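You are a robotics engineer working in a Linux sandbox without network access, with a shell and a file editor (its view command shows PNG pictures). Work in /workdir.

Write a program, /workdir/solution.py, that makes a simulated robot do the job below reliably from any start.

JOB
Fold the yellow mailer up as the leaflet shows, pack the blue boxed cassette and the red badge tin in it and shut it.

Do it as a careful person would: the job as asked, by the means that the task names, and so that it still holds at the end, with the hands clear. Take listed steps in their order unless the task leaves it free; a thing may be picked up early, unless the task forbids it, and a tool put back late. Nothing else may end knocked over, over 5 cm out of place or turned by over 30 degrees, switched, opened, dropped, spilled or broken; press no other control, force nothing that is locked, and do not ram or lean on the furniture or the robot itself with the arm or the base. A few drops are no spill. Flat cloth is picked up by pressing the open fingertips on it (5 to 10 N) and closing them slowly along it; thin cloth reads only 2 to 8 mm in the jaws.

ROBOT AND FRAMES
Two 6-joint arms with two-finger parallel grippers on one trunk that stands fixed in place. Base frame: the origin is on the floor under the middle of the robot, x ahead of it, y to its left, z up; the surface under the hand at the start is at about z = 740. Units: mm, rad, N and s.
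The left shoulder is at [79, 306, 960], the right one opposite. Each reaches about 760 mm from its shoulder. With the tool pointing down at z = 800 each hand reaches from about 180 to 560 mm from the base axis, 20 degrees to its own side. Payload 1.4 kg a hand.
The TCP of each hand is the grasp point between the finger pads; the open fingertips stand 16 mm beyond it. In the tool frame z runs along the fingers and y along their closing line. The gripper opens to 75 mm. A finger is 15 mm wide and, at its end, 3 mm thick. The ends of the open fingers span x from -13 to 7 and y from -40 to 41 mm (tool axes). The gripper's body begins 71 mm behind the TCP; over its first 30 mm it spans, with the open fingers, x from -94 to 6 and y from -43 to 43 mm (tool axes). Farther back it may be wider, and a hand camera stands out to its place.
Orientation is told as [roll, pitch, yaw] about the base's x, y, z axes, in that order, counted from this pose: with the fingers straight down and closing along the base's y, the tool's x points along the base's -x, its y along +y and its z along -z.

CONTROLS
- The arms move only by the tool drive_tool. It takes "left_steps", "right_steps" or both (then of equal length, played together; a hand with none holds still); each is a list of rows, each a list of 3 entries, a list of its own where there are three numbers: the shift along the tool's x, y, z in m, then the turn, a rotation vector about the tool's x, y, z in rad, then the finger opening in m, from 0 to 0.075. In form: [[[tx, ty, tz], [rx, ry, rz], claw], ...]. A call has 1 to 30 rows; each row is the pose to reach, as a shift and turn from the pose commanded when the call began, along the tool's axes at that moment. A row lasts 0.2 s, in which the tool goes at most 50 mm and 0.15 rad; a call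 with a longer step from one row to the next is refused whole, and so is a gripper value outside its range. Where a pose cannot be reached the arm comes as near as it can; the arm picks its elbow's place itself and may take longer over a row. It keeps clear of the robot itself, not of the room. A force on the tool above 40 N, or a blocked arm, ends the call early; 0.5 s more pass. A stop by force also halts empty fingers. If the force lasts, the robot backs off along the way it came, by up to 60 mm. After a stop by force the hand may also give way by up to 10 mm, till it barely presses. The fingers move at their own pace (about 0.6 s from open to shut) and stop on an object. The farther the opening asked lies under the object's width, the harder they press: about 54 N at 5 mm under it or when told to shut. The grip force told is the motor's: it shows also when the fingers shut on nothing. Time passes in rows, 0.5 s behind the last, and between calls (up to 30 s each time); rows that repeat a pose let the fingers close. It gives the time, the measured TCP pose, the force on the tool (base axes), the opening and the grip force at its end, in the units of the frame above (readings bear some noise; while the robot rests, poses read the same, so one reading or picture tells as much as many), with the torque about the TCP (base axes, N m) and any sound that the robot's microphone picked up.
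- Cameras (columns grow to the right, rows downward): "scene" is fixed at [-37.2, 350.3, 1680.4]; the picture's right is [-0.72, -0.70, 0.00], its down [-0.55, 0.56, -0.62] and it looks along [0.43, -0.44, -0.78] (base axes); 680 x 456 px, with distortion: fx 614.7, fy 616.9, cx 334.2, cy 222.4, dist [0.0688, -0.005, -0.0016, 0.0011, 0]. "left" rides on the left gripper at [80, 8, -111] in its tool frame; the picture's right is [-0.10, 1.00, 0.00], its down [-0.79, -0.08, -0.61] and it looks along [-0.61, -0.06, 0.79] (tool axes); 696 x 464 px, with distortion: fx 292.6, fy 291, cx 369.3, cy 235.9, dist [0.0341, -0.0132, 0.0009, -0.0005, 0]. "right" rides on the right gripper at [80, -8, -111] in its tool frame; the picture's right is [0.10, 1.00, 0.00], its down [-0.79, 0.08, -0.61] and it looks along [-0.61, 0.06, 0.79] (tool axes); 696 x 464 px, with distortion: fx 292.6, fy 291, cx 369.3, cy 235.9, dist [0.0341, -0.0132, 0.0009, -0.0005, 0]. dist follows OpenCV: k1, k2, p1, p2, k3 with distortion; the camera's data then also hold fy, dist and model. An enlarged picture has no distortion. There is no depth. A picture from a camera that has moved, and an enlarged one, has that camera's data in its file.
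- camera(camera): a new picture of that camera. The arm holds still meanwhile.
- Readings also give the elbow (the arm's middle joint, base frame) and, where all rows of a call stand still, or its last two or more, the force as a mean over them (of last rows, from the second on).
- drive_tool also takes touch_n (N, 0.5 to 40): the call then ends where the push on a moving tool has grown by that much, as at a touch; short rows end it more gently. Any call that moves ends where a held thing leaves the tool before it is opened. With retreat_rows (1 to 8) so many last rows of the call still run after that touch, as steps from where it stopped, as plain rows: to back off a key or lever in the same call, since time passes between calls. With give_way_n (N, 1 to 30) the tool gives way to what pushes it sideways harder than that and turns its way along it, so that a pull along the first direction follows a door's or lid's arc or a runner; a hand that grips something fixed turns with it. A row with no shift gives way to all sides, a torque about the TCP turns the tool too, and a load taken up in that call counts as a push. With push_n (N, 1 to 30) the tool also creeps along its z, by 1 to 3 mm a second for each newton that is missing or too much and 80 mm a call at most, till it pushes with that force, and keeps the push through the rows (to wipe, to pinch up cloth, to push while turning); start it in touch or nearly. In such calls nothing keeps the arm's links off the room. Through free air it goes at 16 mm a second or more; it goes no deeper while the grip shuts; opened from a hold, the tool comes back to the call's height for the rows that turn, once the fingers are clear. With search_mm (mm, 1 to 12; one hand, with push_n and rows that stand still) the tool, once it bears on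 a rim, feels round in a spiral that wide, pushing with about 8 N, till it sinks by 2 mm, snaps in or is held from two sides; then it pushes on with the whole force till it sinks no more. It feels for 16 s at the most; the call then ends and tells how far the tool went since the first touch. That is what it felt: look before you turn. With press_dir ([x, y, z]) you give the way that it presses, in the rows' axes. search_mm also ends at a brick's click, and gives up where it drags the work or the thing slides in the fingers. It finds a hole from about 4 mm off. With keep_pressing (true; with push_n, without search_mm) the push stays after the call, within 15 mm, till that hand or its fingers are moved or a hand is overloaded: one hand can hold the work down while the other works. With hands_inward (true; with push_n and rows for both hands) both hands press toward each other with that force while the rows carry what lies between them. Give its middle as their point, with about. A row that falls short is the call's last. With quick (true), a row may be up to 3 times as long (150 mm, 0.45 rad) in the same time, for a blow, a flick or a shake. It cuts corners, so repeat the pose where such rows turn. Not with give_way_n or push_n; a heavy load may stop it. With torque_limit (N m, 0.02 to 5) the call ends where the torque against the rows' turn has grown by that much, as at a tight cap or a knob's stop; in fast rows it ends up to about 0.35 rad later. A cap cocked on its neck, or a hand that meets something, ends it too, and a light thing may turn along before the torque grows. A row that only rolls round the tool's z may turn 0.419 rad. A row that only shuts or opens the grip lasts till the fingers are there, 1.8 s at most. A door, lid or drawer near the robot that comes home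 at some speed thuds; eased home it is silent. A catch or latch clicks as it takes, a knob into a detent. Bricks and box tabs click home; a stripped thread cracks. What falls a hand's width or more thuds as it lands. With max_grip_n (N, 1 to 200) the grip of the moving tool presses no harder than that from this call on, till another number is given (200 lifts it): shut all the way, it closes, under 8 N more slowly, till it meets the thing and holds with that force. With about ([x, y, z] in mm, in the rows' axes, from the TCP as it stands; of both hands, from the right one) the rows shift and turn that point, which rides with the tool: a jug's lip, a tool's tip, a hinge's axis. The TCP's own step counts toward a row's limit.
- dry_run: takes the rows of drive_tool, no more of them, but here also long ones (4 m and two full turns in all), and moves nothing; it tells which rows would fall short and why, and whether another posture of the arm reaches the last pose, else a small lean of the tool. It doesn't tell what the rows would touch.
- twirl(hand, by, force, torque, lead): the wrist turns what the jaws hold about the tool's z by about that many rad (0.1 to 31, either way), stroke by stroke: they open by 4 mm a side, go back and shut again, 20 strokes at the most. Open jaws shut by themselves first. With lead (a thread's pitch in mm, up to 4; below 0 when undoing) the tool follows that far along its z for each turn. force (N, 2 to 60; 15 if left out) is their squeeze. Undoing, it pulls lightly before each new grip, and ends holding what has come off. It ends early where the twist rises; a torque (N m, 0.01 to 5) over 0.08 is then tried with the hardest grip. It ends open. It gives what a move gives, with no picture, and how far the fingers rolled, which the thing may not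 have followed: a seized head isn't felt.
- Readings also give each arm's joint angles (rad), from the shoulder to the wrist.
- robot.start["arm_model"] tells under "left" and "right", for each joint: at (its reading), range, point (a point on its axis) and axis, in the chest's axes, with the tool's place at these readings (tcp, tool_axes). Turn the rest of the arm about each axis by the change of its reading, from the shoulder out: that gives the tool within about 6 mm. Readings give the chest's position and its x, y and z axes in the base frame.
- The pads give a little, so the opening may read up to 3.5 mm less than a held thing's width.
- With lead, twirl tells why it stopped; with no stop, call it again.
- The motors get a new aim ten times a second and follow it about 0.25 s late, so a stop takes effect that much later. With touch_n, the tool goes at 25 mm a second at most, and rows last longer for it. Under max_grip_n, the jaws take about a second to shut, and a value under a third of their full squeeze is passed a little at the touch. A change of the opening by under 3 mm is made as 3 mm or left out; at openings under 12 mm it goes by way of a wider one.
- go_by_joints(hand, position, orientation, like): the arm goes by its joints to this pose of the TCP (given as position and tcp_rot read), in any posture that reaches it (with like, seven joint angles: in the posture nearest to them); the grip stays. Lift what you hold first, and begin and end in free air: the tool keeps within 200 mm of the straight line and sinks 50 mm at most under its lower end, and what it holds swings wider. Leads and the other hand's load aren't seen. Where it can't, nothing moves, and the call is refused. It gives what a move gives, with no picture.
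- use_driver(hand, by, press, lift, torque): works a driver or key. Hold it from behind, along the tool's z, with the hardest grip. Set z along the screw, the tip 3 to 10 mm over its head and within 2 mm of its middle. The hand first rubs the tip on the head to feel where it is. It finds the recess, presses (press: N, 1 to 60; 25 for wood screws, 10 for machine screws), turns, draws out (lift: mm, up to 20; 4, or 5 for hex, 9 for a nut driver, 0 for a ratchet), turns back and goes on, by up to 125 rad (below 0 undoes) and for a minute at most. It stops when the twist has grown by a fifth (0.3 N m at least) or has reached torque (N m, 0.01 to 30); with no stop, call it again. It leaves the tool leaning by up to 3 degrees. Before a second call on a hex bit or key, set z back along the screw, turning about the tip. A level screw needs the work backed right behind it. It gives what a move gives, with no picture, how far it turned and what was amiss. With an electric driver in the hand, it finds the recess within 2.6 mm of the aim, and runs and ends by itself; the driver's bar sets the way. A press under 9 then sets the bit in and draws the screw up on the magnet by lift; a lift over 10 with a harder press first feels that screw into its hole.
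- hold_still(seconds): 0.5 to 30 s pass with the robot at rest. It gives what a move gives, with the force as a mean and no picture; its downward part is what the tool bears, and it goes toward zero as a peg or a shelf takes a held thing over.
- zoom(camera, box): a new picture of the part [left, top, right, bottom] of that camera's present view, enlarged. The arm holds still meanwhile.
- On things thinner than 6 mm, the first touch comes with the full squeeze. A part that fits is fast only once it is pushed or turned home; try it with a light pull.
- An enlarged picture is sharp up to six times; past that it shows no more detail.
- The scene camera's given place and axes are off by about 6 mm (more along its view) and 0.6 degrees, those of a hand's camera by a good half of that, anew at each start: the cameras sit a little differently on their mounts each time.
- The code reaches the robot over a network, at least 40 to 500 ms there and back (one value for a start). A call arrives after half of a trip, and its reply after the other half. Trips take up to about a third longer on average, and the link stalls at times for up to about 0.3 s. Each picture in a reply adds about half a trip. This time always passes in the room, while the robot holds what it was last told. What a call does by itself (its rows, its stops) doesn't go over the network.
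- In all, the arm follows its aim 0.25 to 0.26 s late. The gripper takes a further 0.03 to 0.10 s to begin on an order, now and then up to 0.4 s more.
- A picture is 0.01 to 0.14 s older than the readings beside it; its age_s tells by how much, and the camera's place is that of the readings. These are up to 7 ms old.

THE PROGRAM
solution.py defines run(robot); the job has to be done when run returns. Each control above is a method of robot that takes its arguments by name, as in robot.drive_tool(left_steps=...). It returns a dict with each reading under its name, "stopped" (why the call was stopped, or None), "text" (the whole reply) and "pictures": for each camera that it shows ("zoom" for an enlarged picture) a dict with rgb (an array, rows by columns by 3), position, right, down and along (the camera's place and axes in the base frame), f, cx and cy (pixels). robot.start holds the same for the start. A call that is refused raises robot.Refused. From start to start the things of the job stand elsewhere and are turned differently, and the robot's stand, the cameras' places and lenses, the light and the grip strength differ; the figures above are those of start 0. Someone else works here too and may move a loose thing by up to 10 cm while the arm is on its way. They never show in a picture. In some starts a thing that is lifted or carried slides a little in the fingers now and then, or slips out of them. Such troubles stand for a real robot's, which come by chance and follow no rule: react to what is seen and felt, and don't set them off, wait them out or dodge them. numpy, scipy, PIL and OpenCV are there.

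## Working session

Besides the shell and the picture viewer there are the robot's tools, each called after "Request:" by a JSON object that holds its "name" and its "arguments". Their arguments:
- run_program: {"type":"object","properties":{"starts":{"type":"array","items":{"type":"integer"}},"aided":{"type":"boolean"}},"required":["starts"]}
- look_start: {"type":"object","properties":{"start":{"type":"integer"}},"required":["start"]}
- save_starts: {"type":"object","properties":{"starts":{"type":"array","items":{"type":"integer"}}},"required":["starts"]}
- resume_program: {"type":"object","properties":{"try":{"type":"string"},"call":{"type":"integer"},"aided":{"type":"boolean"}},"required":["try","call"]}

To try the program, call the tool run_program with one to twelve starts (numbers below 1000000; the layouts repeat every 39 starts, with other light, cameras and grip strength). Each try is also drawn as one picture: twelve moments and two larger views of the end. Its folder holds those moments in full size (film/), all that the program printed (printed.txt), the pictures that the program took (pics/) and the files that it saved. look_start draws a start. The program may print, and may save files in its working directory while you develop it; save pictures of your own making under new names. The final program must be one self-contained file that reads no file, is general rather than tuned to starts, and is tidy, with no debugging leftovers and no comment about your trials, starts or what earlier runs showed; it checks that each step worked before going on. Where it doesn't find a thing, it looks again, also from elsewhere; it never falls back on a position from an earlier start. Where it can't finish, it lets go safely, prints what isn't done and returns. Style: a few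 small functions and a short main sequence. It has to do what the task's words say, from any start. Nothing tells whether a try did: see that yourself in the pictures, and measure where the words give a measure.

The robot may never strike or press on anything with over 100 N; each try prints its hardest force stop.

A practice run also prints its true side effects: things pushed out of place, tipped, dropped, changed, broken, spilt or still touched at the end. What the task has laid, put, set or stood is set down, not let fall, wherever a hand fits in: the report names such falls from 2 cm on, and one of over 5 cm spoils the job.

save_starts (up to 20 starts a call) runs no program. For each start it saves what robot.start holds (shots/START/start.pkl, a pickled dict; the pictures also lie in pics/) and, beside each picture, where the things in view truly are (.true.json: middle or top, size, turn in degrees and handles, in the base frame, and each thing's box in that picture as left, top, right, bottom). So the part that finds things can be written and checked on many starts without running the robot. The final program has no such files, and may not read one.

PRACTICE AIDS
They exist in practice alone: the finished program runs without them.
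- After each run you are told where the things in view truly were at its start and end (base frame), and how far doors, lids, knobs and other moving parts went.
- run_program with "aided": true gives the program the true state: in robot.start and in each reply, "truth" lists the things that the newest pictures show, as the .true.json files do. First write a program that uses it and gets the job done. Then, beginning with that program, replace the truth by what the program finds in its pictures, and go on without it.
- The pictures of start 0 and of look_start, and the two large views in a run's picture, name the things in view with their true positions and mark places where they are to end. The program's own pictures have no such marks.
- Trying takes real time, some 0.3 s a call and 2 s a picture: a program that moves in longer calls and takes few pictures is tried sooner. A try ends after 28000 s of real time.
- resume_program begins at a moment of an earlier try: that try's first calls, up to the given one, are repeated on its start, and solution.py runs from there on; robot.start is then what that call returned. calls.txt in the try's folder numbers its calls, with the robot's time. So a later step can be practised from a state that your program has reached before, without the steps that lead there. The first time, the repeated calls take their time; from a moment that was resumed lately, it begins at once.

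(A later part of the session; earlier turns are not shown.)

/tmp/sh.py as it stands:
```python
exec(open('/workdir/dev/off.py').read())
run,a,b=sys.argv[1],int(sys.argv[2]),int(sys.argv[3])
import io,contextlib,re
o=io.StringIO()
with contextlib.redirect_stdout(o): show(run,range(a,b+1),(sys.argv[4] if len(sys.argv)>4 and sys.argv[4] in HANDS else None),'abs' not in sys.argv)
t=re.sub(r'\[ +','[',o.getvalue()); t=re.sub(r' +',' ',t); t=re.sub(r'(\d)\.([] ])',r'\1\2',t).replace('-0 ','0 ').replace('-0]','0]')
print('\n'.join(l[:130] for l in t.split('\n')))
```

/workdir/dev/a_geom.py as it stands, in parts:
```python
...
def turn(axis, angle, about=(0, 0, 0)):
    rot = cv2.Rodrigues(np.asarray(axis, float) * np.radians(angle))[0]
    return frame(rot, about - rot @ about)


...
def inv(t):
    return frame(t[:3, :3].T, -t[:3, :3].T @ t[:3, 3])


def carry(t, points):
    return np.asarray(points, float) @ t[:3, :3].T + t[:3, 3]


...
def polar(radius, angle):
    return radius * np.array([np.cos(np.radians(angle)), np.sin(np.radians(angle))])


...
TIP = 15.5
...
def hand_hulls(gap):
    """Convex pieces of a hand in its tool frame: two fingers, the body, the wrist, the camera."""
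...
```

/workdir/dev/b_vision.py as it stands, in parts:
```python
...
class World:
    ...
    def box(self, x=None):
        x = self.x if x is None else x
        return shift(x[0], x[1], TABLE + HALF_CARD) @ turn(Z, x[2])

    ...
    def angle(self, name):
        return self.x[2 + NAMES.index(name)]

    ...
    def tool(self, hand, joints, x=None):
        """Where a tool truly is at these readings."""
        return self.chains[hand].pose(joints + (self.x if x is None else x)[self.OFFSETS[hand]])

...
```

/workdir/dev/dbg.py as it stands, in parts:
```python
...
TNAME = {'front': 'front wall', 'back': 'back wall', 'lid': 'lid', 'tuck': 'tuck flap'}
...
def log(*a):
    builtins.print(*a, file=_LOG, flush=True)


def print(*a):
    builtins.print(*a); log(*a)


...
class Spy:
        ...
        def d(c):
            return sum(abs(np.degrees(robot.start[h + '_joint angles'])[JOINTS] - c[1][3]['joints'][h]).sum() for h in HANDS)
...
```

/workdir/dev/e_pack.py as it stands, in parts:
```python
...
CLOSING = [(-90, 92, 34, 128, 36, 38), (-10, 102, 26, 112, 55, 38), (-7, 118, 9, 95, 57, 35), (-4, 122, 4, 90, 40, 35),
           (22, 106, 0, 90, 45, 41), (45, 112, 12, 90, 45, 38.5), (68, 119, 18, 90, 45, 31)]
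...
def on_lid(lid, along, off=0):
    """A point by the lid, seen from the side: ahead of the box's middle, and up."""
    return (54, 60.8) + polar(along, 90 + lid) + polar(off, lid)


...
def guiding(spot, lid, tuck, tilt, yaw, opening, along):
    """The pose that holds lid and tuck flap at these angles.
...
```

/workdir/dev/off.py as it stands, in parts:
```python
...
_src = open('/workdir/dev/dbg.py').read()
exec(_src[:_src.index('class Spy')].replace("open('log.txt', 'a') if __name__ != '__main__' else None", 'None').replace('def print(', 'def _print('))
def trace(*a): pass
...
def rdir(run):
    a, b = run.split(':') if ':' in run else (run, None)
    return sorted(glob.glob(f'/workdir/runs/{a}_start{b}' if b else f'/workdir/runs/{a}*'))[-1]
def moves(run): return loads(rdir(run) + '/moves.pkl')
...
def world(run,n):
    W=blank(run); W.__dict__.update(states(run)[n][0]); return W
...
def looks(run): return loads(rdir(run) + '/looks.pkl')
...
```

```bash
cd /workdir && cat > /tmp/lid.py <<'E'
exec(open('/workdir/dev/off.py').read())
# per first lid attempt: estimate vs truth, fingertip path
for run in sys.argv[1:]:
    try: L=open(rdir(run)+'/log.txt').read().split('\n')
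    except Exception: continue
    k=[i for i,l in enumerate(L) if 'STEP shutting' in l]
    if not k: continue
    import re
    n=[int(re.match(r'\[(\d+)',l).group(1)) for l in L[k[0]:] if ' look l ' in l][0]
    out=[l for l in L[k[0]:] if 'PROBLEM' in l or 'cupped' in l][0]
    W=world(run,n)
    tr={}
    for l in looks(run):
        if n-12<l[0]<=n:
            for a in l[2]: tr.update(a[1].get('truth',{}))
    t=lambda nm: round(tr[TNAME[nm]]['now']) if TNAME[nm] in tr else None
    print(run,n,'est',[round(W.angle(x)) for x in ('back','lid','tuck')],'true',[t(x) for x in ('back','lid','tuck')],'|',out[:24], out[-32:] if 'cupped' in out else out[24:45])
    s=''
    for m in moves(run):
        if n<m['n']<=n+13 and 'left' in m['moved']:
            B=inv(W.box()@turn(Z,-90*np.round(W.x[2]/90)))
            P=B@W.tool('left',m['joints']['left']); A=B@W.tool('left',m['command']['left']); g=m['raw']['left_finger_gap']/2
            p=carry(P,(1.5,-g,TIP)); a=carry(A,(1.5,-g,TIP))-p
            s+=f' {"*" if len(m["moved"])>1 else ""}{p[0]:.0f},{p[2]:.0f}({a[0]:.0f},{a[2]:.0f})'
    print('   ',s)
E
python3 /tmp/lid.py $(ls -d runs/069_* runs/071_* | sed 's/runs\///; s/_start/:/')
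```

```text
069:44 608 est [89, -29, 22] true [90, -30, None] | [637] cupped l tips [-41  lid=70 tuck=126 topR=83 innR=97
     104,241(6,1) 126,221(4,1) 130,222(2,0) *119,210(-3,-3) *108,208(-7,-6) *95,201(-9,-8) *80,188(-7,-5) *73,177(-6,-4) *60,176(-7,-5) *46,173(-7,-7) *35,166(-8,-7) *33,160(-8,-5) *34,156(-7,-5)
069:46 572 est [89, -24, 23] true [90, -27, None] | [601] cupped l tips [-39 1.  9.] gap 44.1 lid=70 tuck=130
     94,244(4,2) 114,225(4,1) 117,227(3,-0) *108,213(-3,-3) *96,210(-6,-6) *84,202(-8,-7) *71,189(-6,-6) *63,177(-4,-4) *56,179(-8,-8) *44,171(-8,-7) *34,166(-8,-7) *34,160(-9,-6) *35,154(-8,-5)
069:47 594 est [89, -29, 26] true [90, -31, None] | [623] cupped l tips [-39 gap 44.0 lid=70 tuck=128 topR=84
     101,239(4,4) 121,220(5,2) 126,223(2,0) *116,209(-3,-2) *105,207(-6,-6) *93,200(-8,-7) *79,187(-5,-5) *73,179(-5,-5) *61,177(-7,-7) *47,171(-8,-7) *34,166(-8,-7) *33,159(-8,-5) *34,154(-7,-4)
069:50 533 est [89, -26, 23] true [90, -28, None] | [562] cupped l tips [-38 gap 44.2 lid=67 tuck=132 topL=82
     98,243(3,2) 118,224(4,1) 121,226(2,-0) *112,212(-4,-3) *100,210(-7,-6) *86,202(-7,-7) *74,189(-6,-6) *66,178(-5,-5) *57,178(-7,-8) *44,171(-7,-7) *34,166(-8,-7) *33,160(-8,-5) *35,155(-7,-4)
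069:51 677 est [90, -27, 21] true [90, -27, None] | [707] cupped l tips [-41 gap 43.7 lid=71 tuck=123 topL=81
     99,243(5,2) 120,225(4,-0) 122,224(4,1) 123,225(3,-1) *114,212(-4,-2) *101,210(-7,-6) *88,203(-9,-8) *73,188(-6,-5) *65,177(-4,-4) *57,177(-7,-7) *45,172(-8,-7) *35,166(-9,-7) *32,159(-7,-5)
069:52 601 est [89, -27, 24] true [90, -29, None] | [631] cupped l tips [-42 gap 45.5 lid=-27 topL=82 innL=97
     98,241(5,3) 117,223(6,1) 125,226(1,-2) 124,225(1,-1) *115,212(-5,-3) *102,210(-8,-7) *82,193(-3,-0) *73,186(-0,2) *67,177(1,3) *58,177(-2,1) *45,175(-3,-2) *33,166(-2,-2) *34,161(-3,-2)
069:54 666 est [89, -29, 23] true [90, -30, None] | [695] cupped l tips [-41  lid=71 tuck=123 topR=84 innR=95
     104,240(5,2) 124,222(4,0) 127,223(3,-0) *118,210(-3,-3) *106,208(-7,-6) *93,201(-9,-8) *80,189(-7,-6) *71,177(-5,-4) *61,177(-8,-7) *46,172(-8,-7) *34,165(-8,-6) *33,159(-8,-5) *34,155(-7,-4)
069:56 632 est [89, -28, 22] true [90, -30, None] | [661] cupped l tips [-39 1.  8.] gap 44.0 lid=66 tuck=132
     105,241(4,2) 125,221(4,1) 128,222(3,1) *120,210(-5,-2) *106,209(-8,-6) *93,202(-9,-9) *78,188(-6,-6) *71,178(-5,-5) *60,177(-7,-8) *46,171(-8,-7) *35,166(-8,-7) *33,161(-7,-7) *35,155(-7,-5)
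069:78 637 est [89, -28, 17] true [90, -29, None] | [667] cupped l tips [-40 gap 44.4 lid=69 tuck=130 topR=86
     108,238(4,4) 129,220(3,2) 133,223(1,-1) 132,220(2,1) *122,210(-4,-2) *108,210(-8,-6) *95,204(-11,-10) *78,187(-7,-6) *70,176(-6,-3) *60,179(-8,-7) *46,171(-9,-7) *33,166(-8,-6) *33,161(-8,-6)
071:41 613 est [89, -27, 23] true [90, -28, None] | [644] cupped l tips [-43 tuck=115 topR=83 innR=96 topL=84
     98,243(5,1) 123,210(0,-4) 126,209(-2,-5) 127,208(-4,-5) 127,207(-6,-5) *118,207(-7,-6) *101,202(-9,-8) *86,194(-8,-7) *74,187(-6,-6) *67,178(-5,-5) *58,178(-8,-9) *45,171(-8,-8) *34,165(-8,-7)
071:44 592 est [89, -30, 22] true [90, -31, None] | [623] cupped l tips [-41 0.  8.] gap 43.8 lid=70 tuck=126
     109,239(3,1) 133,206(-1,-3) 134,205(-2,-4) 135,204(-4,-4) 135,203(-5,-3) *126,204(-8,-5) *109,201(-9,-9) *95,194(-10,-9) *82,184(-8,-5) *74,177(-7,-5) *61,176(-8,-6) *46,172(-8,-7) *34,166(-8,-7)
071:45 610 est [89, -27, 21] true [90, -28, None] | [641] cupped l tips [-42 5.  4.] gap 43.7 lid=78 tuck=115
     102,242(4,2) 125,210(-0,-4) 127,209(-1,-5) 127,208(-2,-6) 127,208(-3,-7) *119,207(-7,-6) *102,203(-9,-9) *86,194(-7,-8) *76,186(-6,-6) *68,177(-5,-5) *58,177(-8,-7) *45,172(-7,-7) *34,166(-7,-7)
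071:50 604 est [89, -28, 23] true [90, -30, None] | [635] cupped l tips [-40 lid=69 tuck=129 topR=80 innR=100
     102,241(4,2) 126,208(0,-3) 127,208(-0,-4) 128,207(-1,-5) 129,207(-3,-6) *120,206(-7,-6) *105,202(-9,-9) *89,194(-8,-8) *78,185(-7,-6) *69,176(-5,-3) *59,178(-7,-7) *46,172(-7,-7) *34,166(-7,-7)
071:52 630 est [89, -30, 26] true [90, -32, None] | [661] cupped l tips [-41 gap 45.9 lid=-28 topL=81 innL=98
     105,239(4,2) 130,207(-0,-4) 132,206(-2,-6) 132,204(-3,-5) 131,201(-4,-3) *117,195(-0,3) *103,193(1,4) *91,192(2,5) *84,187(1,4) *75,179(2,4) *63,180(-2,-0) *48,175(-3,-3) *34,166(-3,-2)
071:79 627 est [90, -26, 21] true [90, -28, None] | [658] cupped l tips [-41 2.  7.] gap 44.0 lid=75 tuck=123
     100,242(4,3) 123,211(1,-4) 125,210(-1,-5) 127,209(-3,-6) 128,207(-5,-6) *118,208(-8,-6) *102,203(-11,-9) *85,195(-9,-8) *73,186(-7,-6) *65,177(-4,-4) *58,178(-7,-7) *44,172(-7,-7) *35,166(-8,-7)
071:85 656 est [89, -19, 19] true [90, -21, None] | [682] PROBLEM the lid do es not come down tuck
     83,249(4,1) 109,217(-1,-5) 110,216(-3,-7) 112,215(-6,-8) 113,214(-8,-9) *103,215(-9,-9) *78,200(-5,-5) *69,197(-5,-4) *63,194(-9,-9) *56,182(-10,-12) *51,178(-14,-15) *43,171(-15,-15) *37,164(-17,-14)
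071:87 589 est [89, -34, 27] true [90, -34, None] | [616] PROBLEM the lid do es not come down tuck
     112,236(4,2) 137,204(-0,-4) 138,203(-1,-6) 138,203(-2,-7) 139,202(-4,-8) *133,202(-9,-7) *111,192(-6,-4) *102,191(-7,-6) *96,190(-12,-10) *86,181(-13,-12) *63,171(-10,-6) *47,169(-8,-4) *35,168(-9,-7)
071:90 632 est [89, -26, 23] true [90, -28, None] | [658] PROBLEM the lid do es not come down tuck
     97,242(4,2) 120,211(1,-4) 122,210(-0,-4) 123,209(-2,-5) 123,208(-3,-5) *114,206(-6,-5) *100,202(-9,-7) *81,191(-5,-3) *74,189(-5,-4) *69,182(-7,-6) *58,179(-10,-10) *47,172(-12,-11) *36,165(-13,-10)
071:92 674 est [89, -26, 21] true [90, -28, None] | [705] cupped l tips [-43 4.  5.] gap 44.2 lid=75 tuck=115
     101,243(3,1) 125,210(-1,-3) 128,209(-4,-4) 129,208(-6,-4) 128,208(-7,-5) *118,208(-7,-7) *102,204(-10,-10) *86,193(-9,-8) *74,185(-7,-5) *65,177(-5,-4) *57,178(-7,-8) *45,171(-7,-7) *35,167(-8,-7)
071:93 871 est [90, -27, 20] true [90, -29, None] | [902] cupped l tips [-40 gap 44.0 lid=70 tuck=127 topR=86
     101,240(7,3) 127,210(1,-4) 129,208(-1,-5) 130,208(-2,-6) 131,207(-4,-7) *121,208(-7,-7) *106,204(-11,-12) *87,192(-9,-8) *74,187(-6,-6) *68,177(-5,-5) *60,178(-8,-8) *45,170(-8,-7) *35,166(-9,-7)
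071:95 859 est [89, -28, 22] true [90, -30, None] | [886] PROBLEM the lid do es not come down tuck
     104,241(4,1) 127,208(2,-4) 129,207(0,-5) 130,206(-1,-5) 130,206(-2,-6) *122,205(-7,-5) *106,201(-9,-8) *90,194(-8,-8) *78,186(-6,-6) *71,177(-5,-5) *61,177(-8,-7) *46,172(-8,-8) *35,166(-9,-7)
```

```bash
cd /workdir && grep -n "FINGER\|def masked" -A6 dev/b_vision.py dev/a_geom.py | head -70; cat dev/mock.py | head -70
```

```text
dev/b_vision.py:163:    def masked(self, view):
dev/b_vision.py-164-        """Marks where in a picture the hands and forearms are, and where there is neither they nor card."""
dev/b_vision.py-165-        mask = np.zeros(view.size[::-1], np.uint8)
dev/b_vision.py-166-        pose = self.camera(view)
dev/b_vision.py-167-        for hand, chain in self.chains.items():
dev/b_vision.py-168-            tool = self.tool(hand, view.joints[hand])
dev/b_vision.py-169-            pieces = [carry(tool, p) for p in hand_hulls(view.gaps[hand])[:4 if hand == view.camera else 6]]
"""offline: perfect robot, reports reach and clearance per calling function"""
import inspect, collections
from scipy.spatial import ConvexHull
exec(open('/workdir/dev/off.py').read())
def grid(outline):
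    lo,hi=outline.min(0),outline.max(0)
    g=np.stack(np.meshgrid(np.arange(lo[0],hi[0],6),np.arange(lo[1],hi[1],6)),-1).reshape(-1,2)
    g=g[[cv2.pointPolygonTest(outline.astype(np.float32),tuple(p),False)>=0 for p in g]]
    return np.c_[g,0*g[:,0]]
CLOUD={n:np.r_[grid(PANELS[n][3]),EDGE_POINTS[EDGE_OWNER==k]] for k,n in enumerate(NAMES)}
PIECES=['finger','finger','body','wrist','camera','stalk']
EQ=[ConvexHull(p).equations for p in hand_hulls(0)]
def surface(p):
    w=np.random.RandomState(0).dirichlet(np.ones(len(p))*.15,150); return np.r_[p,w@p]
def depth(tool,gap,pts):
    q=carry(inv(tool),pts); out=[]
    for k,e in enumerate(EQ):
        qq=q-(0,(gap/2,-gap/2,0,0,0,0)[k],0)
        out.append(-(qq@e[:,:3].T+e[:,3]).max(1).min())
    return out
def nm(n): return n if isinstance(n,str) else n[0]+'LR'[n[1]>0]
def arms_near(W,js):
    def links(h):
        ch=W.chains[h]; L=ch.links(js[h]); P=[carry(t,p) for t,p in zip(L,ch.points)]; T=L[-1]@ch.tool
        return {'fore':np.linspace(P[2],P[3],8),'hand':np.r_[np.linspace(P[3],P[4],3),np.linspace(P[4],carry(T,(-44,0,-90)),4)]}
    A,B=links('left'),links('right')
    return [(np.linalg.norm(A[a][:,None]-B[b][None],axis=2).min(),a,b) for a in A for b in B]
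class Mock(Rig):
    def __init__(self,start,box,stand=None):
        self.world=World(start); self.clicks=0; self.note(start); self.command=dict(self.joints); self.opening={h:75. for h in HANDS}
        self.world.x[:3]=box; self.found=collections.OrderedDict(); self.rows=0; self.pics=0; self.hit=True; self.carrying=None; self.places={}
        self.obst={} if stand is None else {'cassette':np.array([(stand[0]+a,stand[1]+b,818) for a in (-9,9) for b in range(-55,56,5)]),'stand':np.array([(stand[0]+a,stand[1]+b,760) for a in range(-35,36,10) for b in range(-65,66,10)])}
    def where(self):
        st=[f for f in inspect.stack(0) if f.filename in ('c_rig','d_fold','e_pack','f_main') and f.function not in ('where','move','swing','play','settle','press','<lambda>','<dictcomp>','<module>','set_crease')]
        return '<'.join(f'{f.function}:{f.lineno}' for f in st[:2])
    def put(self,w,k,v): d=self.found.setdefault(w,{}); d[k]=min(d.get(k,1e9),v) if k[:4]=='ARMS' else max(d.get(k,-1e9),v)
    def play(self,tracks,**o):
        w=self.where(); W=self.world
        obst={nm(n):carry(t,CLOUD[n]) for n,t in W.panels().items() if n!='base'}|self.obst
        n=len(next(iter(tracks.values()))); self.rows+=n+2.5*np.ceil(n/30)+2
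        for i in range(n):
            for h,t in tracks.items():
                d,a=apart(W.chains[h].pose(self.command[h]),W.chains[h].pose(t[i][0]))
                if d>50 or a>8.5: self.put(w,'STEP',max(d,a))
                self.command[h],self.opening[h]=t[i]
            self.joints=dict(self.command); self.gaps={h:max(g,self.least) for h,g in self.opening.items()}; self.clicks=2
            if i%3==0:
                for d,a,b in arms_near(W,self.joints):
                    if d<(150 if 'fore' in (a,b) else 125): self.put(w,f'ARMS {a}-{b}',d)
            for h in tracks:
                ch=W.chains[h]; q=self.joints[h]; m=np.minimum(q-ch.limits[0],ch.limits[1]-q)
                if m.min()<8: self.put(w,f'{h[0]}:J{JOINTS[m.argmin()]+1}',-m.min())
                if q[2]>self.ELBOW[1] or q[2]<self.ELBOW[0]: self.put(w,f'{h[0]}:elbow',q[2])
                if not self.hit: continue
                T=self.pose(h); g=self.gaps[h]
                for k,p in enumerate(hand_hulls(g)):
                    z=carry(T,p[4:] if k<2 else p)[:,2].min()-TABLE
                    if z<8: self.put(w,f'{h[0]}:{PIECES[k]}/table',-z)
                for k,p in enumerate(hand_hulls(g)):
                    q=carry(T,surface(p)); q=q[(q[:,2]<905)&(q[:,2]>790)&(abs(q[:,1])<470)]
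                    if len(q) and q[:,0].min()<185: self.put(w,f'{h[0]}:{PIECES[k]}/shelf',185-q[:,0].min())
                O=OTHER[h]; other={'hand':np.concatenate([carry(self.pose(O),surface(p)) for p in hand_hulls(self.gaps[O])])} if np.linalg.norm(T[:3,3]-self.pose(O)[:3,3])<330 else {}
                for name,pts in (obst|other).items():
                    for k,d in enumerate(depth(T,g,pts)):
                        if d>(-10 if name in('hand','cassette','stand') else -3): self.put(w,f'{h[0]}:{PIECES[k]}/{name}',d)
    ELBOW=(-1e9,1e9); least=0
    def wait(self,t): self.rows+=5*t
    def rebase(self,h): self.rows+=6
    def look(self,*c):
        self.pics+=len(c); W=self.world
```

```bash
cd /workdir && grep -n "def hand_hulls" -A16 dev/*.py | cut -d- -f3- ; cat > /tmp/side.py <<'E'
exec(open('/workdir/dev/off.py').read())
from scipy.spatial import ConvexHull
def draw(cases,name='/tmp/o.jpg',S=2.2,cols=4):
    ims=[]
    for title,lid,tuck,(pose,gap) in cases:
        im=np.full((int(200*S),int(210*S),3),255,np.uint8)
        px=lambda p:np.round((np.asarray(p)*(1,-1)+(60,290))*S).astype(np.int32)
        for k,h in enumerate(hand_hulls(gap)):
            q=carry(pose,h)[:,[0,2]]
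            cv2.polylines(im,[px(q[ConvexHull(q).vertices])],True,[(255,0,0),(0,150,0)][k] if k<2 else (150,150,150),1,cv2.LINE_AA)
        c=on_lid(lid,104.7); r=c+polar(55.7,90+lid+tuck)
        cv2.polylines(im,[px([(54,0),(54,60.8),c,r])],False,(0,150,220),3,cv2.LINE_AA)
        cv2.putText(im,title,(5,15),0,0.5,(0,0,0))
        ims.append(im)
    while len(ims)%cols: ims.append(ims[0]*0+255)
    cv2.imwrite(name,np.vstack([np.hstack(ims[i:i+cols]) for i in range(0,len(ims),cols)]))
if __name__=='__main__':
    lid=-28
    corners = np.array([(lid, 22, *CLOSING[0][2:]), *CLOSING]); corners[:, 0] = np.maximum(corners[:, 0], lid)
    path = np.concatenate([corners[:1]]+[np.linspace(a, b, n + 1)[1:] for a, b, n in zip(corners, corners[1:], (5, 3, 3, 2, 4, 4, 4))])
    draw([(str(r.round()),r[0],r[1],guiding(np.eye(4),*r)) for r in path[[0,1,2,3,5,8,10,11]]])
E
python3 /tmp/side.py
```

```text
dev/a_geom.py:183:def hand_hulls(gap):
    """Convex pieces of a hand in its tool frame: two fingers, the body, the wrist, the camera."""
    finger = np.array([(7, 0, 16), (7, 3, 16), (-4, 0, 16), (-4, 3, 16), (7, 0, -71), (7, 25, -71),
                       (7, 25, -58), (-78, 0, -58), (-78, 25, -58), (-95, 0, -71), (-95, 25, -71)], float)
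    return [(finger + (0, gap / 2, 0)) * (1, s, 1) for s in (1, -1)] + [
        block((-95, 7), (-45, 45), (-101, -61)), block((-76, -12), (-32, 32), (-260, -101)),
        block((62, 102), (-24, 24), (-135, -95)), block((-12, 70), (-12, 12), (-135, -112))]


class Chain:
    """One arm's kinematics; angles in degrees."""

    def __init__(self, model, chest):
        self.zero = np.degrees(model['at'])[JOINTS]
        self.limits = np.degrees(model['range'])[JOINTS].T
        self.points = np.array(model['point'])[JOINTS] + chest
        self.axes = np.array([unit(model['axis'][j]) for j in JOINTS])
```

View /tmp/o.jpg

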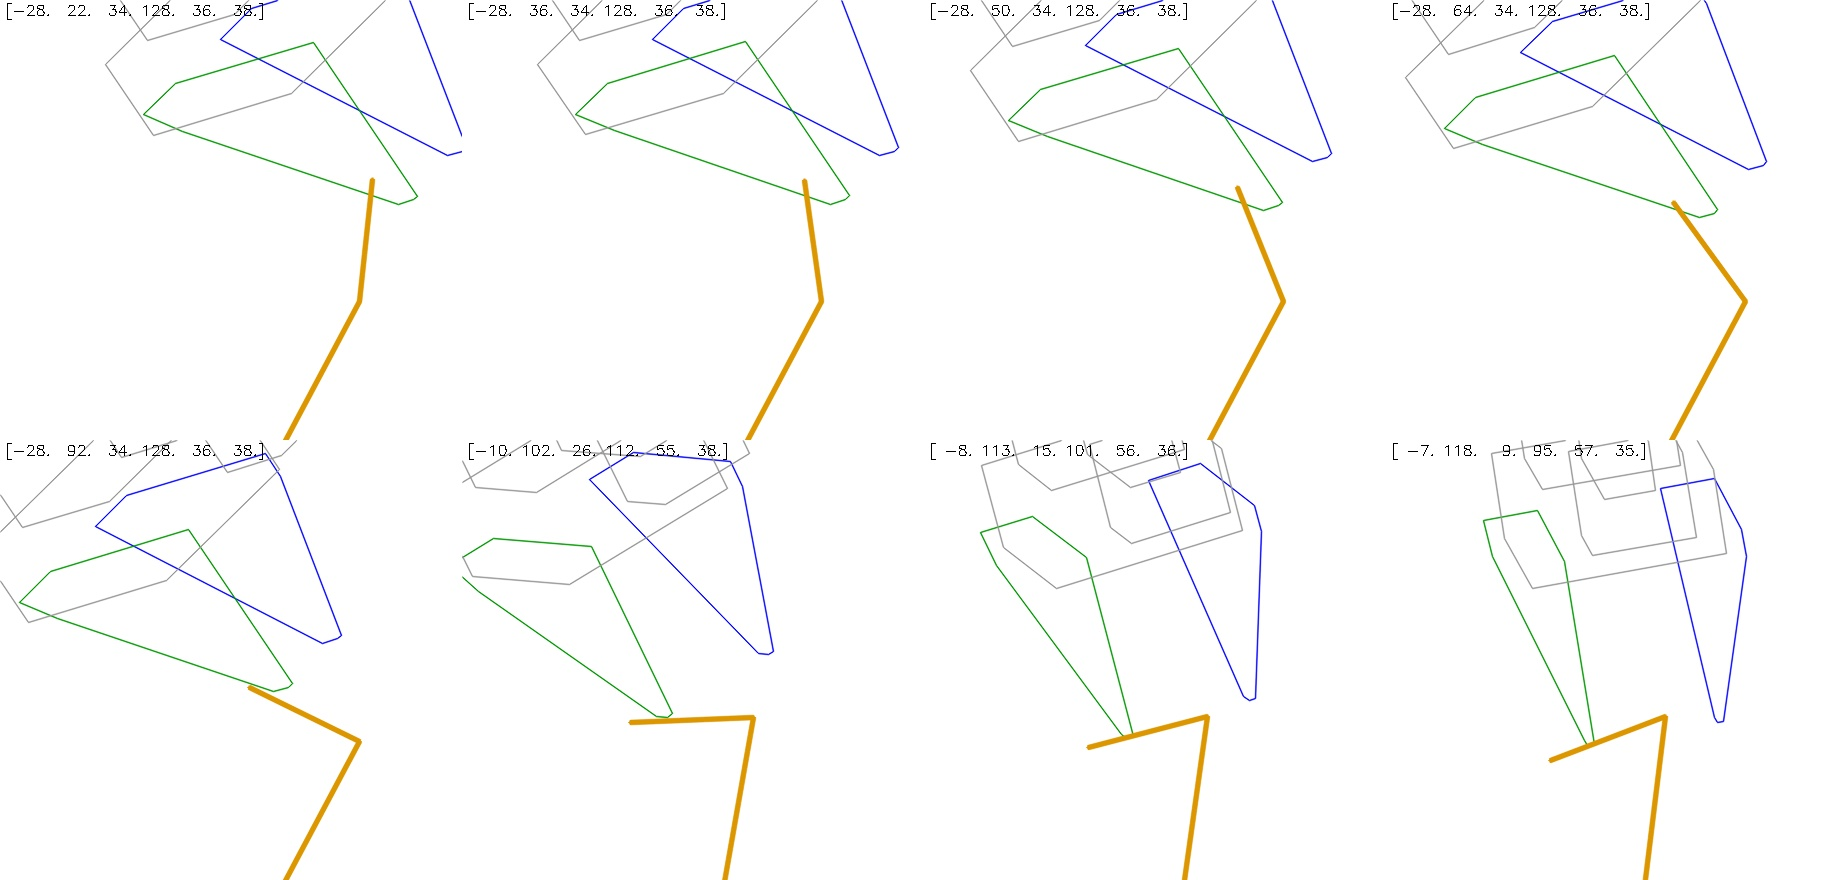

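```bash
cd /workdir && python3 /tmp/sh.py 071:90 686 712 left | cut -c1-100; echo; python3 /tmp/sh.py 071:87 595 616 left | cut -c1-100;  python3 /tmp/sh.py 071:87 595 616 right | cut -c1-100 | sed -n '1p;3p;6p;10p;14p;20p'
```

```text
687 l tips [71 -4 241 92 -25 261] lead [4 0 3] [1 -1 -1] F [-5 7 -2] 
688 l tips [94 -16 207 115 -37 227] lead [1 -2 -2] [0 0 0] F [0 0 4] 
689 l tips [96 -16 207 117 -38 227] lead [0 -3 -2] [0 0 -1] F [-5 7 -1] 
690 l tips [96 -18 207 117 -39 227] lead [0 -2 -2] [0 0 0] F [-6 7 0] 
691 l tips [90 -18 200 110 -39 220] lead [-2 0 -1] [0 0 0] F [6 -5 2] 
692 l tips [82 -19 197 102 -40 217] lead [-3 1 -2] [0 1 0] F [5 -5 3] 
693 l tips [74 -18 193 94 -40 213] lead [-3 1 -3] [0 1 0] F [5 -6 3] 
694 l tips [69 -19 187 89 -40 207] lead [-3 1 -3] [0 1 0] F [5 -6 4] 
695 l tips [64 -19 179 84 -40 199] lead [-4 2 -3] [0 1 0] F [5 -6 3] 
696 l tips [55 -17 179 82 -39 203] lead [-6 1 -7] [0 2 0] F [-3 5 0] 
697 l tips [44 -16 172 78 -38 199] lead [-7 -1 -7] [0 2 0] F [-4 8 1] 
698 l tips [34 -16 166 77 -36 194] lead [-7 -3 -7] [-1 2 0] F [0 1 4] 
699 l tips [33 -17 160 81 -32 184] lead [-7 -3 -7] [-1 2 0] F [-5 7 1] 
700 l tips [35 -18 155 86 -28 173] lead [-7 -3 -5] [-1 2 0] F [-6 7 1] 
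701 l tips [34 -18 152 88 -24 163] lead [-6 -2 -4] [-1 2 0] F [-7 7 0] 
702 l tips [31 -18 151 79 -20 158] lead [-5 -2 -4] [-1 2 0] F [-7 7 0] 
703 l tips [31 -19 150 71 -19 154] lead [-6 -1 -5] [0 2 0] F [-7 8 0] 
704 l tips [14 -18 143 54 -18 145] lead [-2 -1 1] [0 0 0] F [8 -8 2] 
705 l tips [5 -19 146 48 -19 148] lead [-3 0 -1] [0 0 0] F [-8 8 -2] 
706 l tips [-7 -18 139 36 -18 140] lead [-2 0 0] [0 1 1] F [6 -7 4] 
707 l tips [-17 -17 133 26 -18 133] lead [-2 -1 0] [0 1 1] F [6 -6 3] 
708 l tips [-23 -17 127 20 -18 130] lead [-2 -1 -1] [0 0 0] F [6 -3 5] 
709 l tips [-23 -19 119 20 -19 125] lead [-8 0 -3] [0 2 1] F [6 -4 6] 
710 l tips [-26 -19 111 17 -20 120] lead [-13 1 -6] [0 3 1] F [6 -3 7] 
711 l tips [-26 -20 104 16 -20 116] lead [-20 3 -11] [0 5 0] F [4 0 8] 
712 l tips [-26 -20 103 16 -21 116] lead [0 0 0] [0 0 0] F [2 2 6] 


595 l tips [133 -19 202 152 -40 223] lead [-8 1 -7] [0 2 0] F [8 -6 3] 
596 l tips [111 -18 192 131 -39 212] lead [-5 0 -5] [0 2 0] F [7 -6 2] 
597 l tips [102 -19 191 122 -40 212] lead [-7 1 -6] [0 2 0] F [8 -6 3] 
598 l tips [96 -19 190 115 -40 211] lead [-11 2 -11] [0 3 0] F [7 -5 4] 
599 l tips [86 -19 181 104 -40 202] lead [-12 2 -12] [0 3 0] F [7 -4 4] 
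600 l tips [63 -19 171 89 -41 195] lead [-9 3 -7] [0 3 0] F [2 0 -1] 
601 l tips [47 -19 169 80 -40 196] lead [-7 3 -5] [0 2 0] F [1 3 -1] 
602 l tips [35 -19 168 77 -38 197] lead [-9 3 -8] [1 3 0] F [-4 5 1] 
603 l tips [35 -19 160 82 -34 184] lead [-10 4 -7] [1 3 0] F [-4 6 1] 
604 l tips [30 -15 152 81 -26 170] lead [-5 1 -3] [0 2 1] F [-4 4 -1] 
605 l tips [32 -17 151 85 -22 162] lead [-2 1 -2] [0 1 0] F [-9 7 -2] 
606 l tips [31 -17 151 79 -20 158] lead [-2 1 -2] [0 1 1] F [-9 8 -3] 
607 l tips [31 -18 150 70 -18 153] lead [-3 0 -2] [0 1 0] F [-6 7 -2] 
608 l tips [16 -15 144 56 -15 146] lead [-1 -3 2] [-1 0 0] F [9 -7 1] 
609 l tips [4 -18 143 47 -18 145] lead [0 -2 3] [-1 0 0] F [7 -5 1] 
610 l tips [-7 -17 140 36 -17 141] lead [0 -2 2] [-1 0 0] F [9 -7 1] 
611 l tips [-18 -17 134 28 -18 134] lead [-1 -3 2] [-1 0 0] F [9 -7 1] 
612 l tips [-27 -19 125 19 -19 127] lead [1 -1 2] [0 -1 0] F [8 -6 0] 
613 l tips [-29 -19 118 17 -19 123] lead [0 -1 2] [0 0 0] F [7 -6 1] 
614 l tips [-33 -18 110 12 -19 117] lead [0 0 1] [0 0 1] F [6 -4 0] 
615 l tips [-34 -18 104 10 -18 114] lead [-3 -1 -3] [0 1 1] F [6 -4 5] 
616 l tips [-22 -20 104 20 -20 118] lead [-17 1 -16] [0 4 1] F [6 3 19] 

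595 r tips [59 -35 19 59 -35 19] lead [-1 1 0] [0 0 0] F [4 0 1] 
597 r tips [57 -35 18 57 -35 18] lead [1 1 4] [0 0 0] F [-2 0 -2] 
600 r tips [58 -34 20 58 -34 20] lead [0 0 4] [0 0 0] F [9 0 -5] 
604 r tips [57 -22 42 57 -22 42] lead [1 1 5] [0 0 0] F [4 0 -5] 
608 r tips [57 -18 49 57 -18 49] lead [0 0 4] [0 0 0] F [9 0 -4] 
614 r tips [57 -18 48 57 -18 48] lead [1 0 1] [0 0 0] F [-2 -1 0] 
```

```bash
cd /workdir && sed -n 1,140p dev/d_fold.py
```

```text
# ---------------------------------------------------------------- basic handling

REACH_OF_TIP = 4.5
PIVOT, CORNER_PIVOT = (0, 45, 0), (55, -10, 0)


def behind(radius, angle):
    """Where a fingertip is, seen along a crease, that holds a panel at this angle."""
    return polar(radius, angle) + polar(REACH_OF_TIP, angle - 90)


def stand_back(rig, *hands, out=180, height=160):
    """Takes hands to where they are out of the way and see the mailer."""
    spot = shift(*rig.world.box()[:3, 3])
    rig.swing(**{h: (pose_at(spot, h, (-40, out, height), lean=30, pitch=height / 4 - 35), 75) for h in hands})


def survey(rig, *cameras, moved=(5, 5, 2)):
    """Looks at the mailer, which may have moved by about so much (mm, mm, degrees)."""
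    rig.world.doubt(np.arange(3), moved)
    if not rig.look(*cameras):
        raise Failed('the mailer does not look as it should')


def raised(hand, pose, height):
    """A pose above another. The higher it is, the more it leans toward the shoulder: the wrist needs that."""
    tip = carry(pose, (0, 0, TIP))
    axis = np.cross(Z, (60, 300 * SIDE[hand], 0) - tip)
    return shift(z=height) @ turn(unit(axis), height * np.interp(np.linalg.norm(axis), (250, 350), (0, 0.14)), tip) @ pose


def come_down(rig, hand, pose, opening, height=90):
    """Brings a hand from above to just over a pose."""
    rig.swing(**{hand: (raised(hand, pose, height), opening)})
    rig.move(speed=30, rest=2, **{hand: shift(z=8) @ pose})
    rig.settle(hand, shift(z=8) @ pose)


def bear_down(rig, hand, force, **options):
    """Presses the fingertips on flat card, which also tells their true height."""
    rig.press(hand, force, **options)
    rig.world.touched(hand, rig.joints[hand], rig.gaps[hand], TABLE + 2 * HALF_CARD - force / 20)


def hold_down(rig, hand, pose, opening, force=22, height=90):
    come_down(rig, hand, pose, opening, height)
    bear_down(rig, hand, force, keep_pressing=True)


def let_up(rig, *hands, height=100):
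    rig.move(speed=35, rest=1, **{h: raised(h, rig.aim(h), height) for h in hands})
    for hand in hands:
        rig.rebase(hand)


def follow(rig, move, *hands):
    """Takes note of a move of the mailer and looks where it has got to."""
    box = move @ rig.world.box()
    rig.world.doubt(np.arange(3), (12, 12, 6), (*box[:2, 3], rotvec(box)[2]))
    stand_back(rig, *hands)
    survey(rig, *hands)


def touching(hand, point):
    """The pose with the fingertips at a point, as upright as the reach allows."""
    lean = np.interp(-SIDE[hand] * point[1], (-100, 180), (0, 34))
    return pose_at(shift(*point), hand, (0, 0, 0), lean=lean, pitch=np.interp(point[0], (370, 600), (0, 32)))


def shove(rig, hand, force, points, **options):
    """Slides pressed fingertips through points, and then eases their sideways pull."""
    aim = carry(rig.aim(hand), (1.5, 0, TIP))
    for point in [*points, points[-1], points[-1]]:
        to_go = (point - rig.tip(hand)) * (1, 1, 0)
        if np.linalg.norm(to_go) > 6:
            aim = np.maximum(aim + to_go, (300, -600, 0))
            rig.press(hand, force, touching(hand, aim), rest=1, speed=20)
    rig.press(hand, 6, touching(hand, np.r_[rig.tip(hand)[:2], aim[2]]), rest=1, **options)


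def plan_turn(box, pivot, by, hand):
    """Where on the blank's rim a fingertip pulls it farthest about the pivot, and by how much."""
    rim, side = (EDGE_BEYOND < 0) & (EDGE_OWNER > 0), SIDE[hand]
    points = carry(box, EDGE_POINTS[rim] + 4 * EDGE_NORMALS[rim]) - HALF_CARD * Z
    radii = np.linalg.norm(points - pivot, axis=1)
    outward = (points - pivot) / radii[:, None]
    ways = side * np.cross(Z, outward)
    squareness = -np.sum(ways * (EDGE_NORMALS[rim] @ box[:3, :3].T), 1)

    def on_card(ahead, out):
        return panel_at(carry(inv(box), points + ahead * ways + out * outward)) >= 0
    usable = (radii > 110) & (squareness > 0.33)
    for out in (-8, 0, 8):
        usable &= ~on_card(-14, out) & np.any([on_card(ahead, out) for ahead in (8, 16, 24, 32, 40)], 0)
    angles = np.linspace(0, by, 19)
    x, y, _ = np.array([carry(turn(Z, a, pivot), points) for a in angles]).T
    within = (x > max(310, pivot[0] - 90)) & (side * (y - pivot[1]) > 55) & (np.hypot(x - 60, y - 300 * side) < 560)
    steps = within.cumprod(1).sum(1) * usable
    best = np.argmax((steps - 1).clip(0) * (radii + 300) * squareness)
    if steps[best] < 2:
        raise Failed('no edge of the blank can be reached')
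    return points[best], radii[best], angles[steps[best] - 1]


def turn_blank(rig, hand, by):
    """Turns the flat blank about the other hand's fingertips by pulling on its rim."""
    pivot = rig.tip(OTHER[hand])
    point, radius, by = plan_turn(rig.world.box(), pivot, by, hand)

    def place(angle, lead):
        return carry(turn(Z, angle + SIDE[hand] * np.degrees(lead / radius), pivot), point)
    come_down(rig, hand, touching(hand, place(0, -14)), 0, 70)
    rig.press(hand, 6)
    rig.world.touched(hand, rig.joints[hand], 0, TABLE - 0.3)
    trace('turn', by, 'at', carry(inv(rig.world.box()), point))
    shove(rig, hand, 6, [place(a, 9) for a in np.linspace(0, by, 2 + int(abs(by) / 18))[1:]])
    let_up(rig, hand, height=70)
    return turn(Z, by, pivot)


def drag_blank(rig, hand, by):
    shove(rig, hand, 10, [rig.tip(hand) + by + 5 * unit(by)], keep_pressing=True)
    return shift(*by)


def slide_blank(rig, goal):
    """Brings the flat blank to a place: one hand drags it and is the pivot about which the other turns it."""
    holder = None
    for _ in range(18):
        now = rig.world.box()
        by = rotvec(goal @ inv(now))[2]
        pivot = carry(now, CORNER_PIVOT if by < -105 else PIVOT)
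        off = carry(goal, PIVOT) - pivot
        distance = np.linalg.norm(off)
        if distance < 18 and abs(by) < 7:
            return let_up(rig, holder) if holder else None
        hand = 'left' if by <= -7 or distance > 90 else 'right' if by >= 7 else holder or 'left'
        if hand == holder and np.linalg.norm((rig.tip(hand) - pivot)[:2]) < 40:
```

```bash
cd /workdir && cat > /tmp/lid2.py <<'E'
exec(open('/workdir/dev/off.py').read())
for a in sys.argv[1:]:
    run,n=a.rsplit(':',1); n=int(n); W=world(run,n); s=''
    for m in moves(run):
        if n<m['n']<=n+31 and len(m['moved'])>1:
            B=inv(W.box()@turn(Z,-90*np.round(W.x[2]/90)))
            P=B@W.tool('left',m['joints']['left']); A=B@W.tool('left',m['command']['left']); g=m['raw']['left_finger_gap']/2
            p=carry(P,(1.5,-g,TIP)); d=carry(A,(1.5,-g,TIP))-p
            s+=f' {p[0]:.0f},{p[2]:.0f}({d[0]:.0f},{d[2]:.0f})'
    print(a,[round(W.angle(x)) for x in ('lid','tuck')],s)
E
python3 /tmp/lid2.py 071:85:709 071:85:762 071:90:632 071:90:728 071:44:592 069:44:608 069:46:572 069:78:637; grep -h "cupped" runs/06[479]*/log.txt | cut -c1-120 | head -40
```

```text
071:85:709 [2, 35]  27,198(0,3) 21,196(-1,2) 15,188(-0,0) 14,181(-2,-3) 16,173(-5,-7) 18,168(-9,-10) 10,158(-4,-5) 13,155(-3,-3) 18,154(-4,-3) 19,151(-3,-2) 21,149(-3,-1) 22,148(-3,-2) 23,148(-4,-2) 11,141(-3,2) 3,141(-4,2) -8,139(-3,1) -19,133(-3,2) -28,127(1,1) -29,120(-1,-1) -29,110(-5,-2) -25,104(-14,-6) -28,99(-20,-13)
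071:85:762 [0, 35]  35,204(-2,-1) 26,197(-1,-1) 22,188(-2,-1) 20,182(-3,-4) 19,174(-4,-7) 20,168(-7,-8) 21,166(-9,-9) 26,165(-13,-14) 18,149(-8,-6) 23,149(-8,-4) 25,148(-6,-2) 24,149(-5,-3) 26,147(-6,-2) 14,143(-4,1) 4,142(-5,1) -11,139(-1,1) -20,134(-1,1) -28,125(2,1) -30,116(2,3) -35,110(3,2) -38,101(3,2) -39,92(3,2) -40,84(2,2) -41,77(3,2) -42,69(3,3)
071:90:632 [-26, 23]  114,206(-6,-5) 100,202(-9,-7) 81,191(-5,-3) 74,189(-5,-4) 69,182(-7,-6) 58,179(-10,-10) 47,172(-12,-11) 36,165(-13,-10) 37,162(-16,-12) 33,150(-12,-6) 30,147(-7,-2) 31,151(-7,-3) 31,149(-7,-3) 16,142(-4,2) 6,144(-5,2) -7,140(-4,1) -11,138(-12,-3) -10,131(-25,-9) -9,125(-41,-17) -4,114(-52,-23) -26,100(-33,-22)
071:90:728 [20, 75]  -19,178(1,-1) -20,170(1,-1) -21,162(1,-1) -19,153(2,-1) -17,148(2,-1) -12,147(-3,-4) -13,143(-3,-3) -14,141(-3,-3) -11,138(-2,-3) -8,135(-1,-2) -7,134(0,-2) -6,133(1,-2) -5,133(2,-2) -7,134(2,-3) -10,133(1,-2) -13,133(0,-2) -18,133(-0,-2) -28,123(4,1) -31,118(5,0) -34,109(5,0) -36,100(4,0) -37,93(3,-0) -38,86(1,-1) -40,78(2,-2) -42,70(4,-2)
071:44:592 [-30, 22]  126,204(-8,-5) 109,201(-9,-9) 95,194(-10,-9) 82,184(-8,-5) 74,177(-7,-5) 61,176(-8,-6) 46,172(-8,-7) 34,166(-8,-7) 33,160(-8,-6) 35,155(-8,-5) 33,151(-7,-3) 32,151(-6,-3) 32,150(-8,-4) 12,142(-2,1) 4,143(-3,1) -5,140(-5,1) -18,133(-4,1) -28,126(1,-0) -31,118(3,-0) -33,109(3,0) -36,100(2,0) -36,94(1,-2) -38,85(1,-1) -40,78(1,-3) -41,71(2,-4)
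069:44:608 [-29, 22]  119,210(-3,-3) 108,208(-7,-6) 95,201(-9,-8) 80,188(-7,-5) 73,177(-6,-4) 60,176(-7,-5) 46,173(-7,-7) 35,166(-8,-7) 33,160(-8,-5) 34,156(-7,-5) 34,151(-5,-3) 32,151(-5,-3) 33,150(-8,-4) 14,143(-3,0) 4,143(-3,1) -4,140(-6,0) -19,133(-3,1) -29,126(2,0) -30,118(3,-0) -32,109(2,-0) -35,100(1,0) -36,94(-1,-1) -38,86(-1,-2) -41,77(1,-1) -41,70(1,-2)
069:46:572 [-24, 23]  108,213(-3,-3) 96,210(-6,-6) 84,202(-8,-7) 71,189(-6,-6) 63,177(-4,-4) 56,179(-8,-8) 44,171(-8,-7) 34,166(-8,-7) 34,160(-9,-6) 35,154(-8,-5) 34,152(-7,-4) 31,150(-6,-3) 31,149(-8,-3) 15,143(-4,1) 4,143(-3,1) -5,140(-5,0) -17,133(-4,1) -28,126(1,-0) -31,118(3,-0) -33,109(3,-0) -35,100(2,-0) -36,93(0,-0) -37,86(-1,-2) -40,77(-0,-2) -39,72(-2,-4)
069:78:637 [-28, 17]  122,210(-4,-2) 108,210(-8,-6) 95,204(-11,-10) 78,187(-7,-6) 70,176(-6,-3) 60,179(-8,-7) 46,171(-9,-7) 33,166(-8,-6) 33,161(-8,-6) 35,154(-7,-4) 33,152(-6,-4) 31,151(-5,-4) 32,150(-7,-5) 14,142(-3,1) 4,143(-3,1) -5,141(-5,-0) -20,132(-2,1) -27,127(2,-0) -30,118(2,-0) -33,110(2,-1) -36,100(2,-0) -36,94(-0,-2) -38,86(-1,-3) -40,78(-1,-4) -40,69(-2,-4)
[618] cupped l tips [-43. -18.  68.   0. -18.  80.] lead [10. -2.  2.] F [-1. -3.  6.] gap 45.5 lid=77 tuck=115 topL=85
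[606] cupped l tips [-43. -18.  69.   0. -18.  82.] lead [ 5. -2. -2.] F [-3. -0.  7.] gap 45.1 lid=74 tuck=117 topL=85
[631] cupped l tips [-42. -18.  68.   1. -19.  80.] lead [10. -3.  3.] F [-1. -3.  5.] gap 45.1 lid=77 tuck=115
[607] cupped l tips [-43. -17.  71.  -0. -17.  83.] lead [ 7. -4. -2.] F [-3.  0.  9.] gap 44.9 lid=72 tuck=118 topR=84 
[670] cupped l tips [-42. -18.  70.   1. -18.  82.] lead [ 8. -1. -0.] F [ 1. -5.  3.] gap 45.1 lid=74 tuck=113 topR=84 
[639] cupped l tips [-42. -18.  71.  -0. -18.  83.] lead [ 9. -4.  0.] F [-4.  1.  5.] gap 43.5 lid=75 tuck=115
[631] cupped l tips [-44. -17.  70.  -0. -17.  83.] lead [ 6. -5. -1.] F [-0. -2.  6.] gap 45.0 lid=73 tuck=120 topL=84
[607] cupped l tips [-43. -17.  70.   1. -17.  82.] lead [10. -0.  0.] F [-3. -1.  5.] gap 45.1 lid=76 tuck=114
[642] cupped l tips [-43. -18.  69.   1. -18.  80.] lead [13. -6.  2.] F [-1. -3.  5.] gap 45.4 lid=79 tuck=115
[617] cupped l tips [-44. -17.  69.  -0. -18.  81.] lead [10. -4. -0.] F [-5.  0.  8.] gap 45.2 lid=75 tuck=112
[633] cupped l tips [-43. -17.  68.  -0. -18.  82.] lead [ 1. -2. -2.] F [-1.  1.  5.] gap 45.4 lid=70 tuck=127
[650] cupped l tips [-25. -20.  72.  17. -20.  95.] lead [-36.  -1. -23.] F [ 5.  3. 14.] gap 47.5 lid=48 tuck=76 topL=8
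[728] cupped l tips [-40. -17.  70.   2. -18.  84.] lead [-0. -3. -3.] F [ 0. -2.  7.] gap 44.2 lid=71 tuck=128 topL=86
[637] cupped l tips [-41. -18.  70.   1. -18.  84.] lead [ 1. -3. -2.] F [-0. -1.  7.] gap 43.7 lid=70 tuck=126 topR=83 
[601] cupped l tips [-39. -17.  72.   3. -17.  86.] lead [-2. -3. -4.] F [-1. -1.  9.] gap 44.1 lid=70 tuck=130
[623] cupped l tips [-39. -18.  70.   3. -18.  84.] lead [-0. -2. -2.] F [ 0. -3.  6.] gap 44.0 lid=70 tuck=128 topR=84
[562] cupped l tips [-38. -17.  71.   3. -17.  86.] lead [-3. -5. -5.] F [-4.  5.  7.] gap 44.2 lid=67 tuck=132 topL=82
[707] cupped l tips [-41. -18.  70.   1. -18.  83.] lead [ 3. -6. -2.] F [-0. -1.  4.] gap 43.7 lid=71 tuck=123 topL=81
[631] cupped l tips [-42. -19.  70.   2. -19.  83.] lead [ 2. -0.  2.] F [ 4. -4. -0.] gap 45.5 lid=-27 topL=82 innL=97
[737] cupped l tips [-41. -18.  69.   1. -18.  83.] lead [ 1. -3. -3.] F [-2.  3.  8.] gap 43.7 lid=71 tuck=126 topL=83
[695] cupped l tips [-41. -18.  71.   1. -18.  84.] lead [ 3. -3. -3.] F [-1.  0.  8.] gap 43.7 lid=71 tuck=123 topR=84 
[661] cupped l tips [-39. -18.  71.   3. -18.  85.] lead [-3. -3. -5.] F [-1. -1.  8.] gap 44.0 lid=66 tuck=132
[667] cupped l tips [-40. -17.  69.   2. -17.  84.] lead [-1. -6. -4.] F [-1. -2.  7.] gap 44.4 lid=69 tuck=130 topR=86
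```

```bash
cd /workdir && python3 - <<'E'
import cv2,numpy as np
ims=[cv2.imread(f'runs/071_start85/fit{n:04d}.jpg') for n in (651,691,743)]
cv2.imwrite('/tmp/o.jpg',np.vstack(ims))
E
```

```text
(no output)
```

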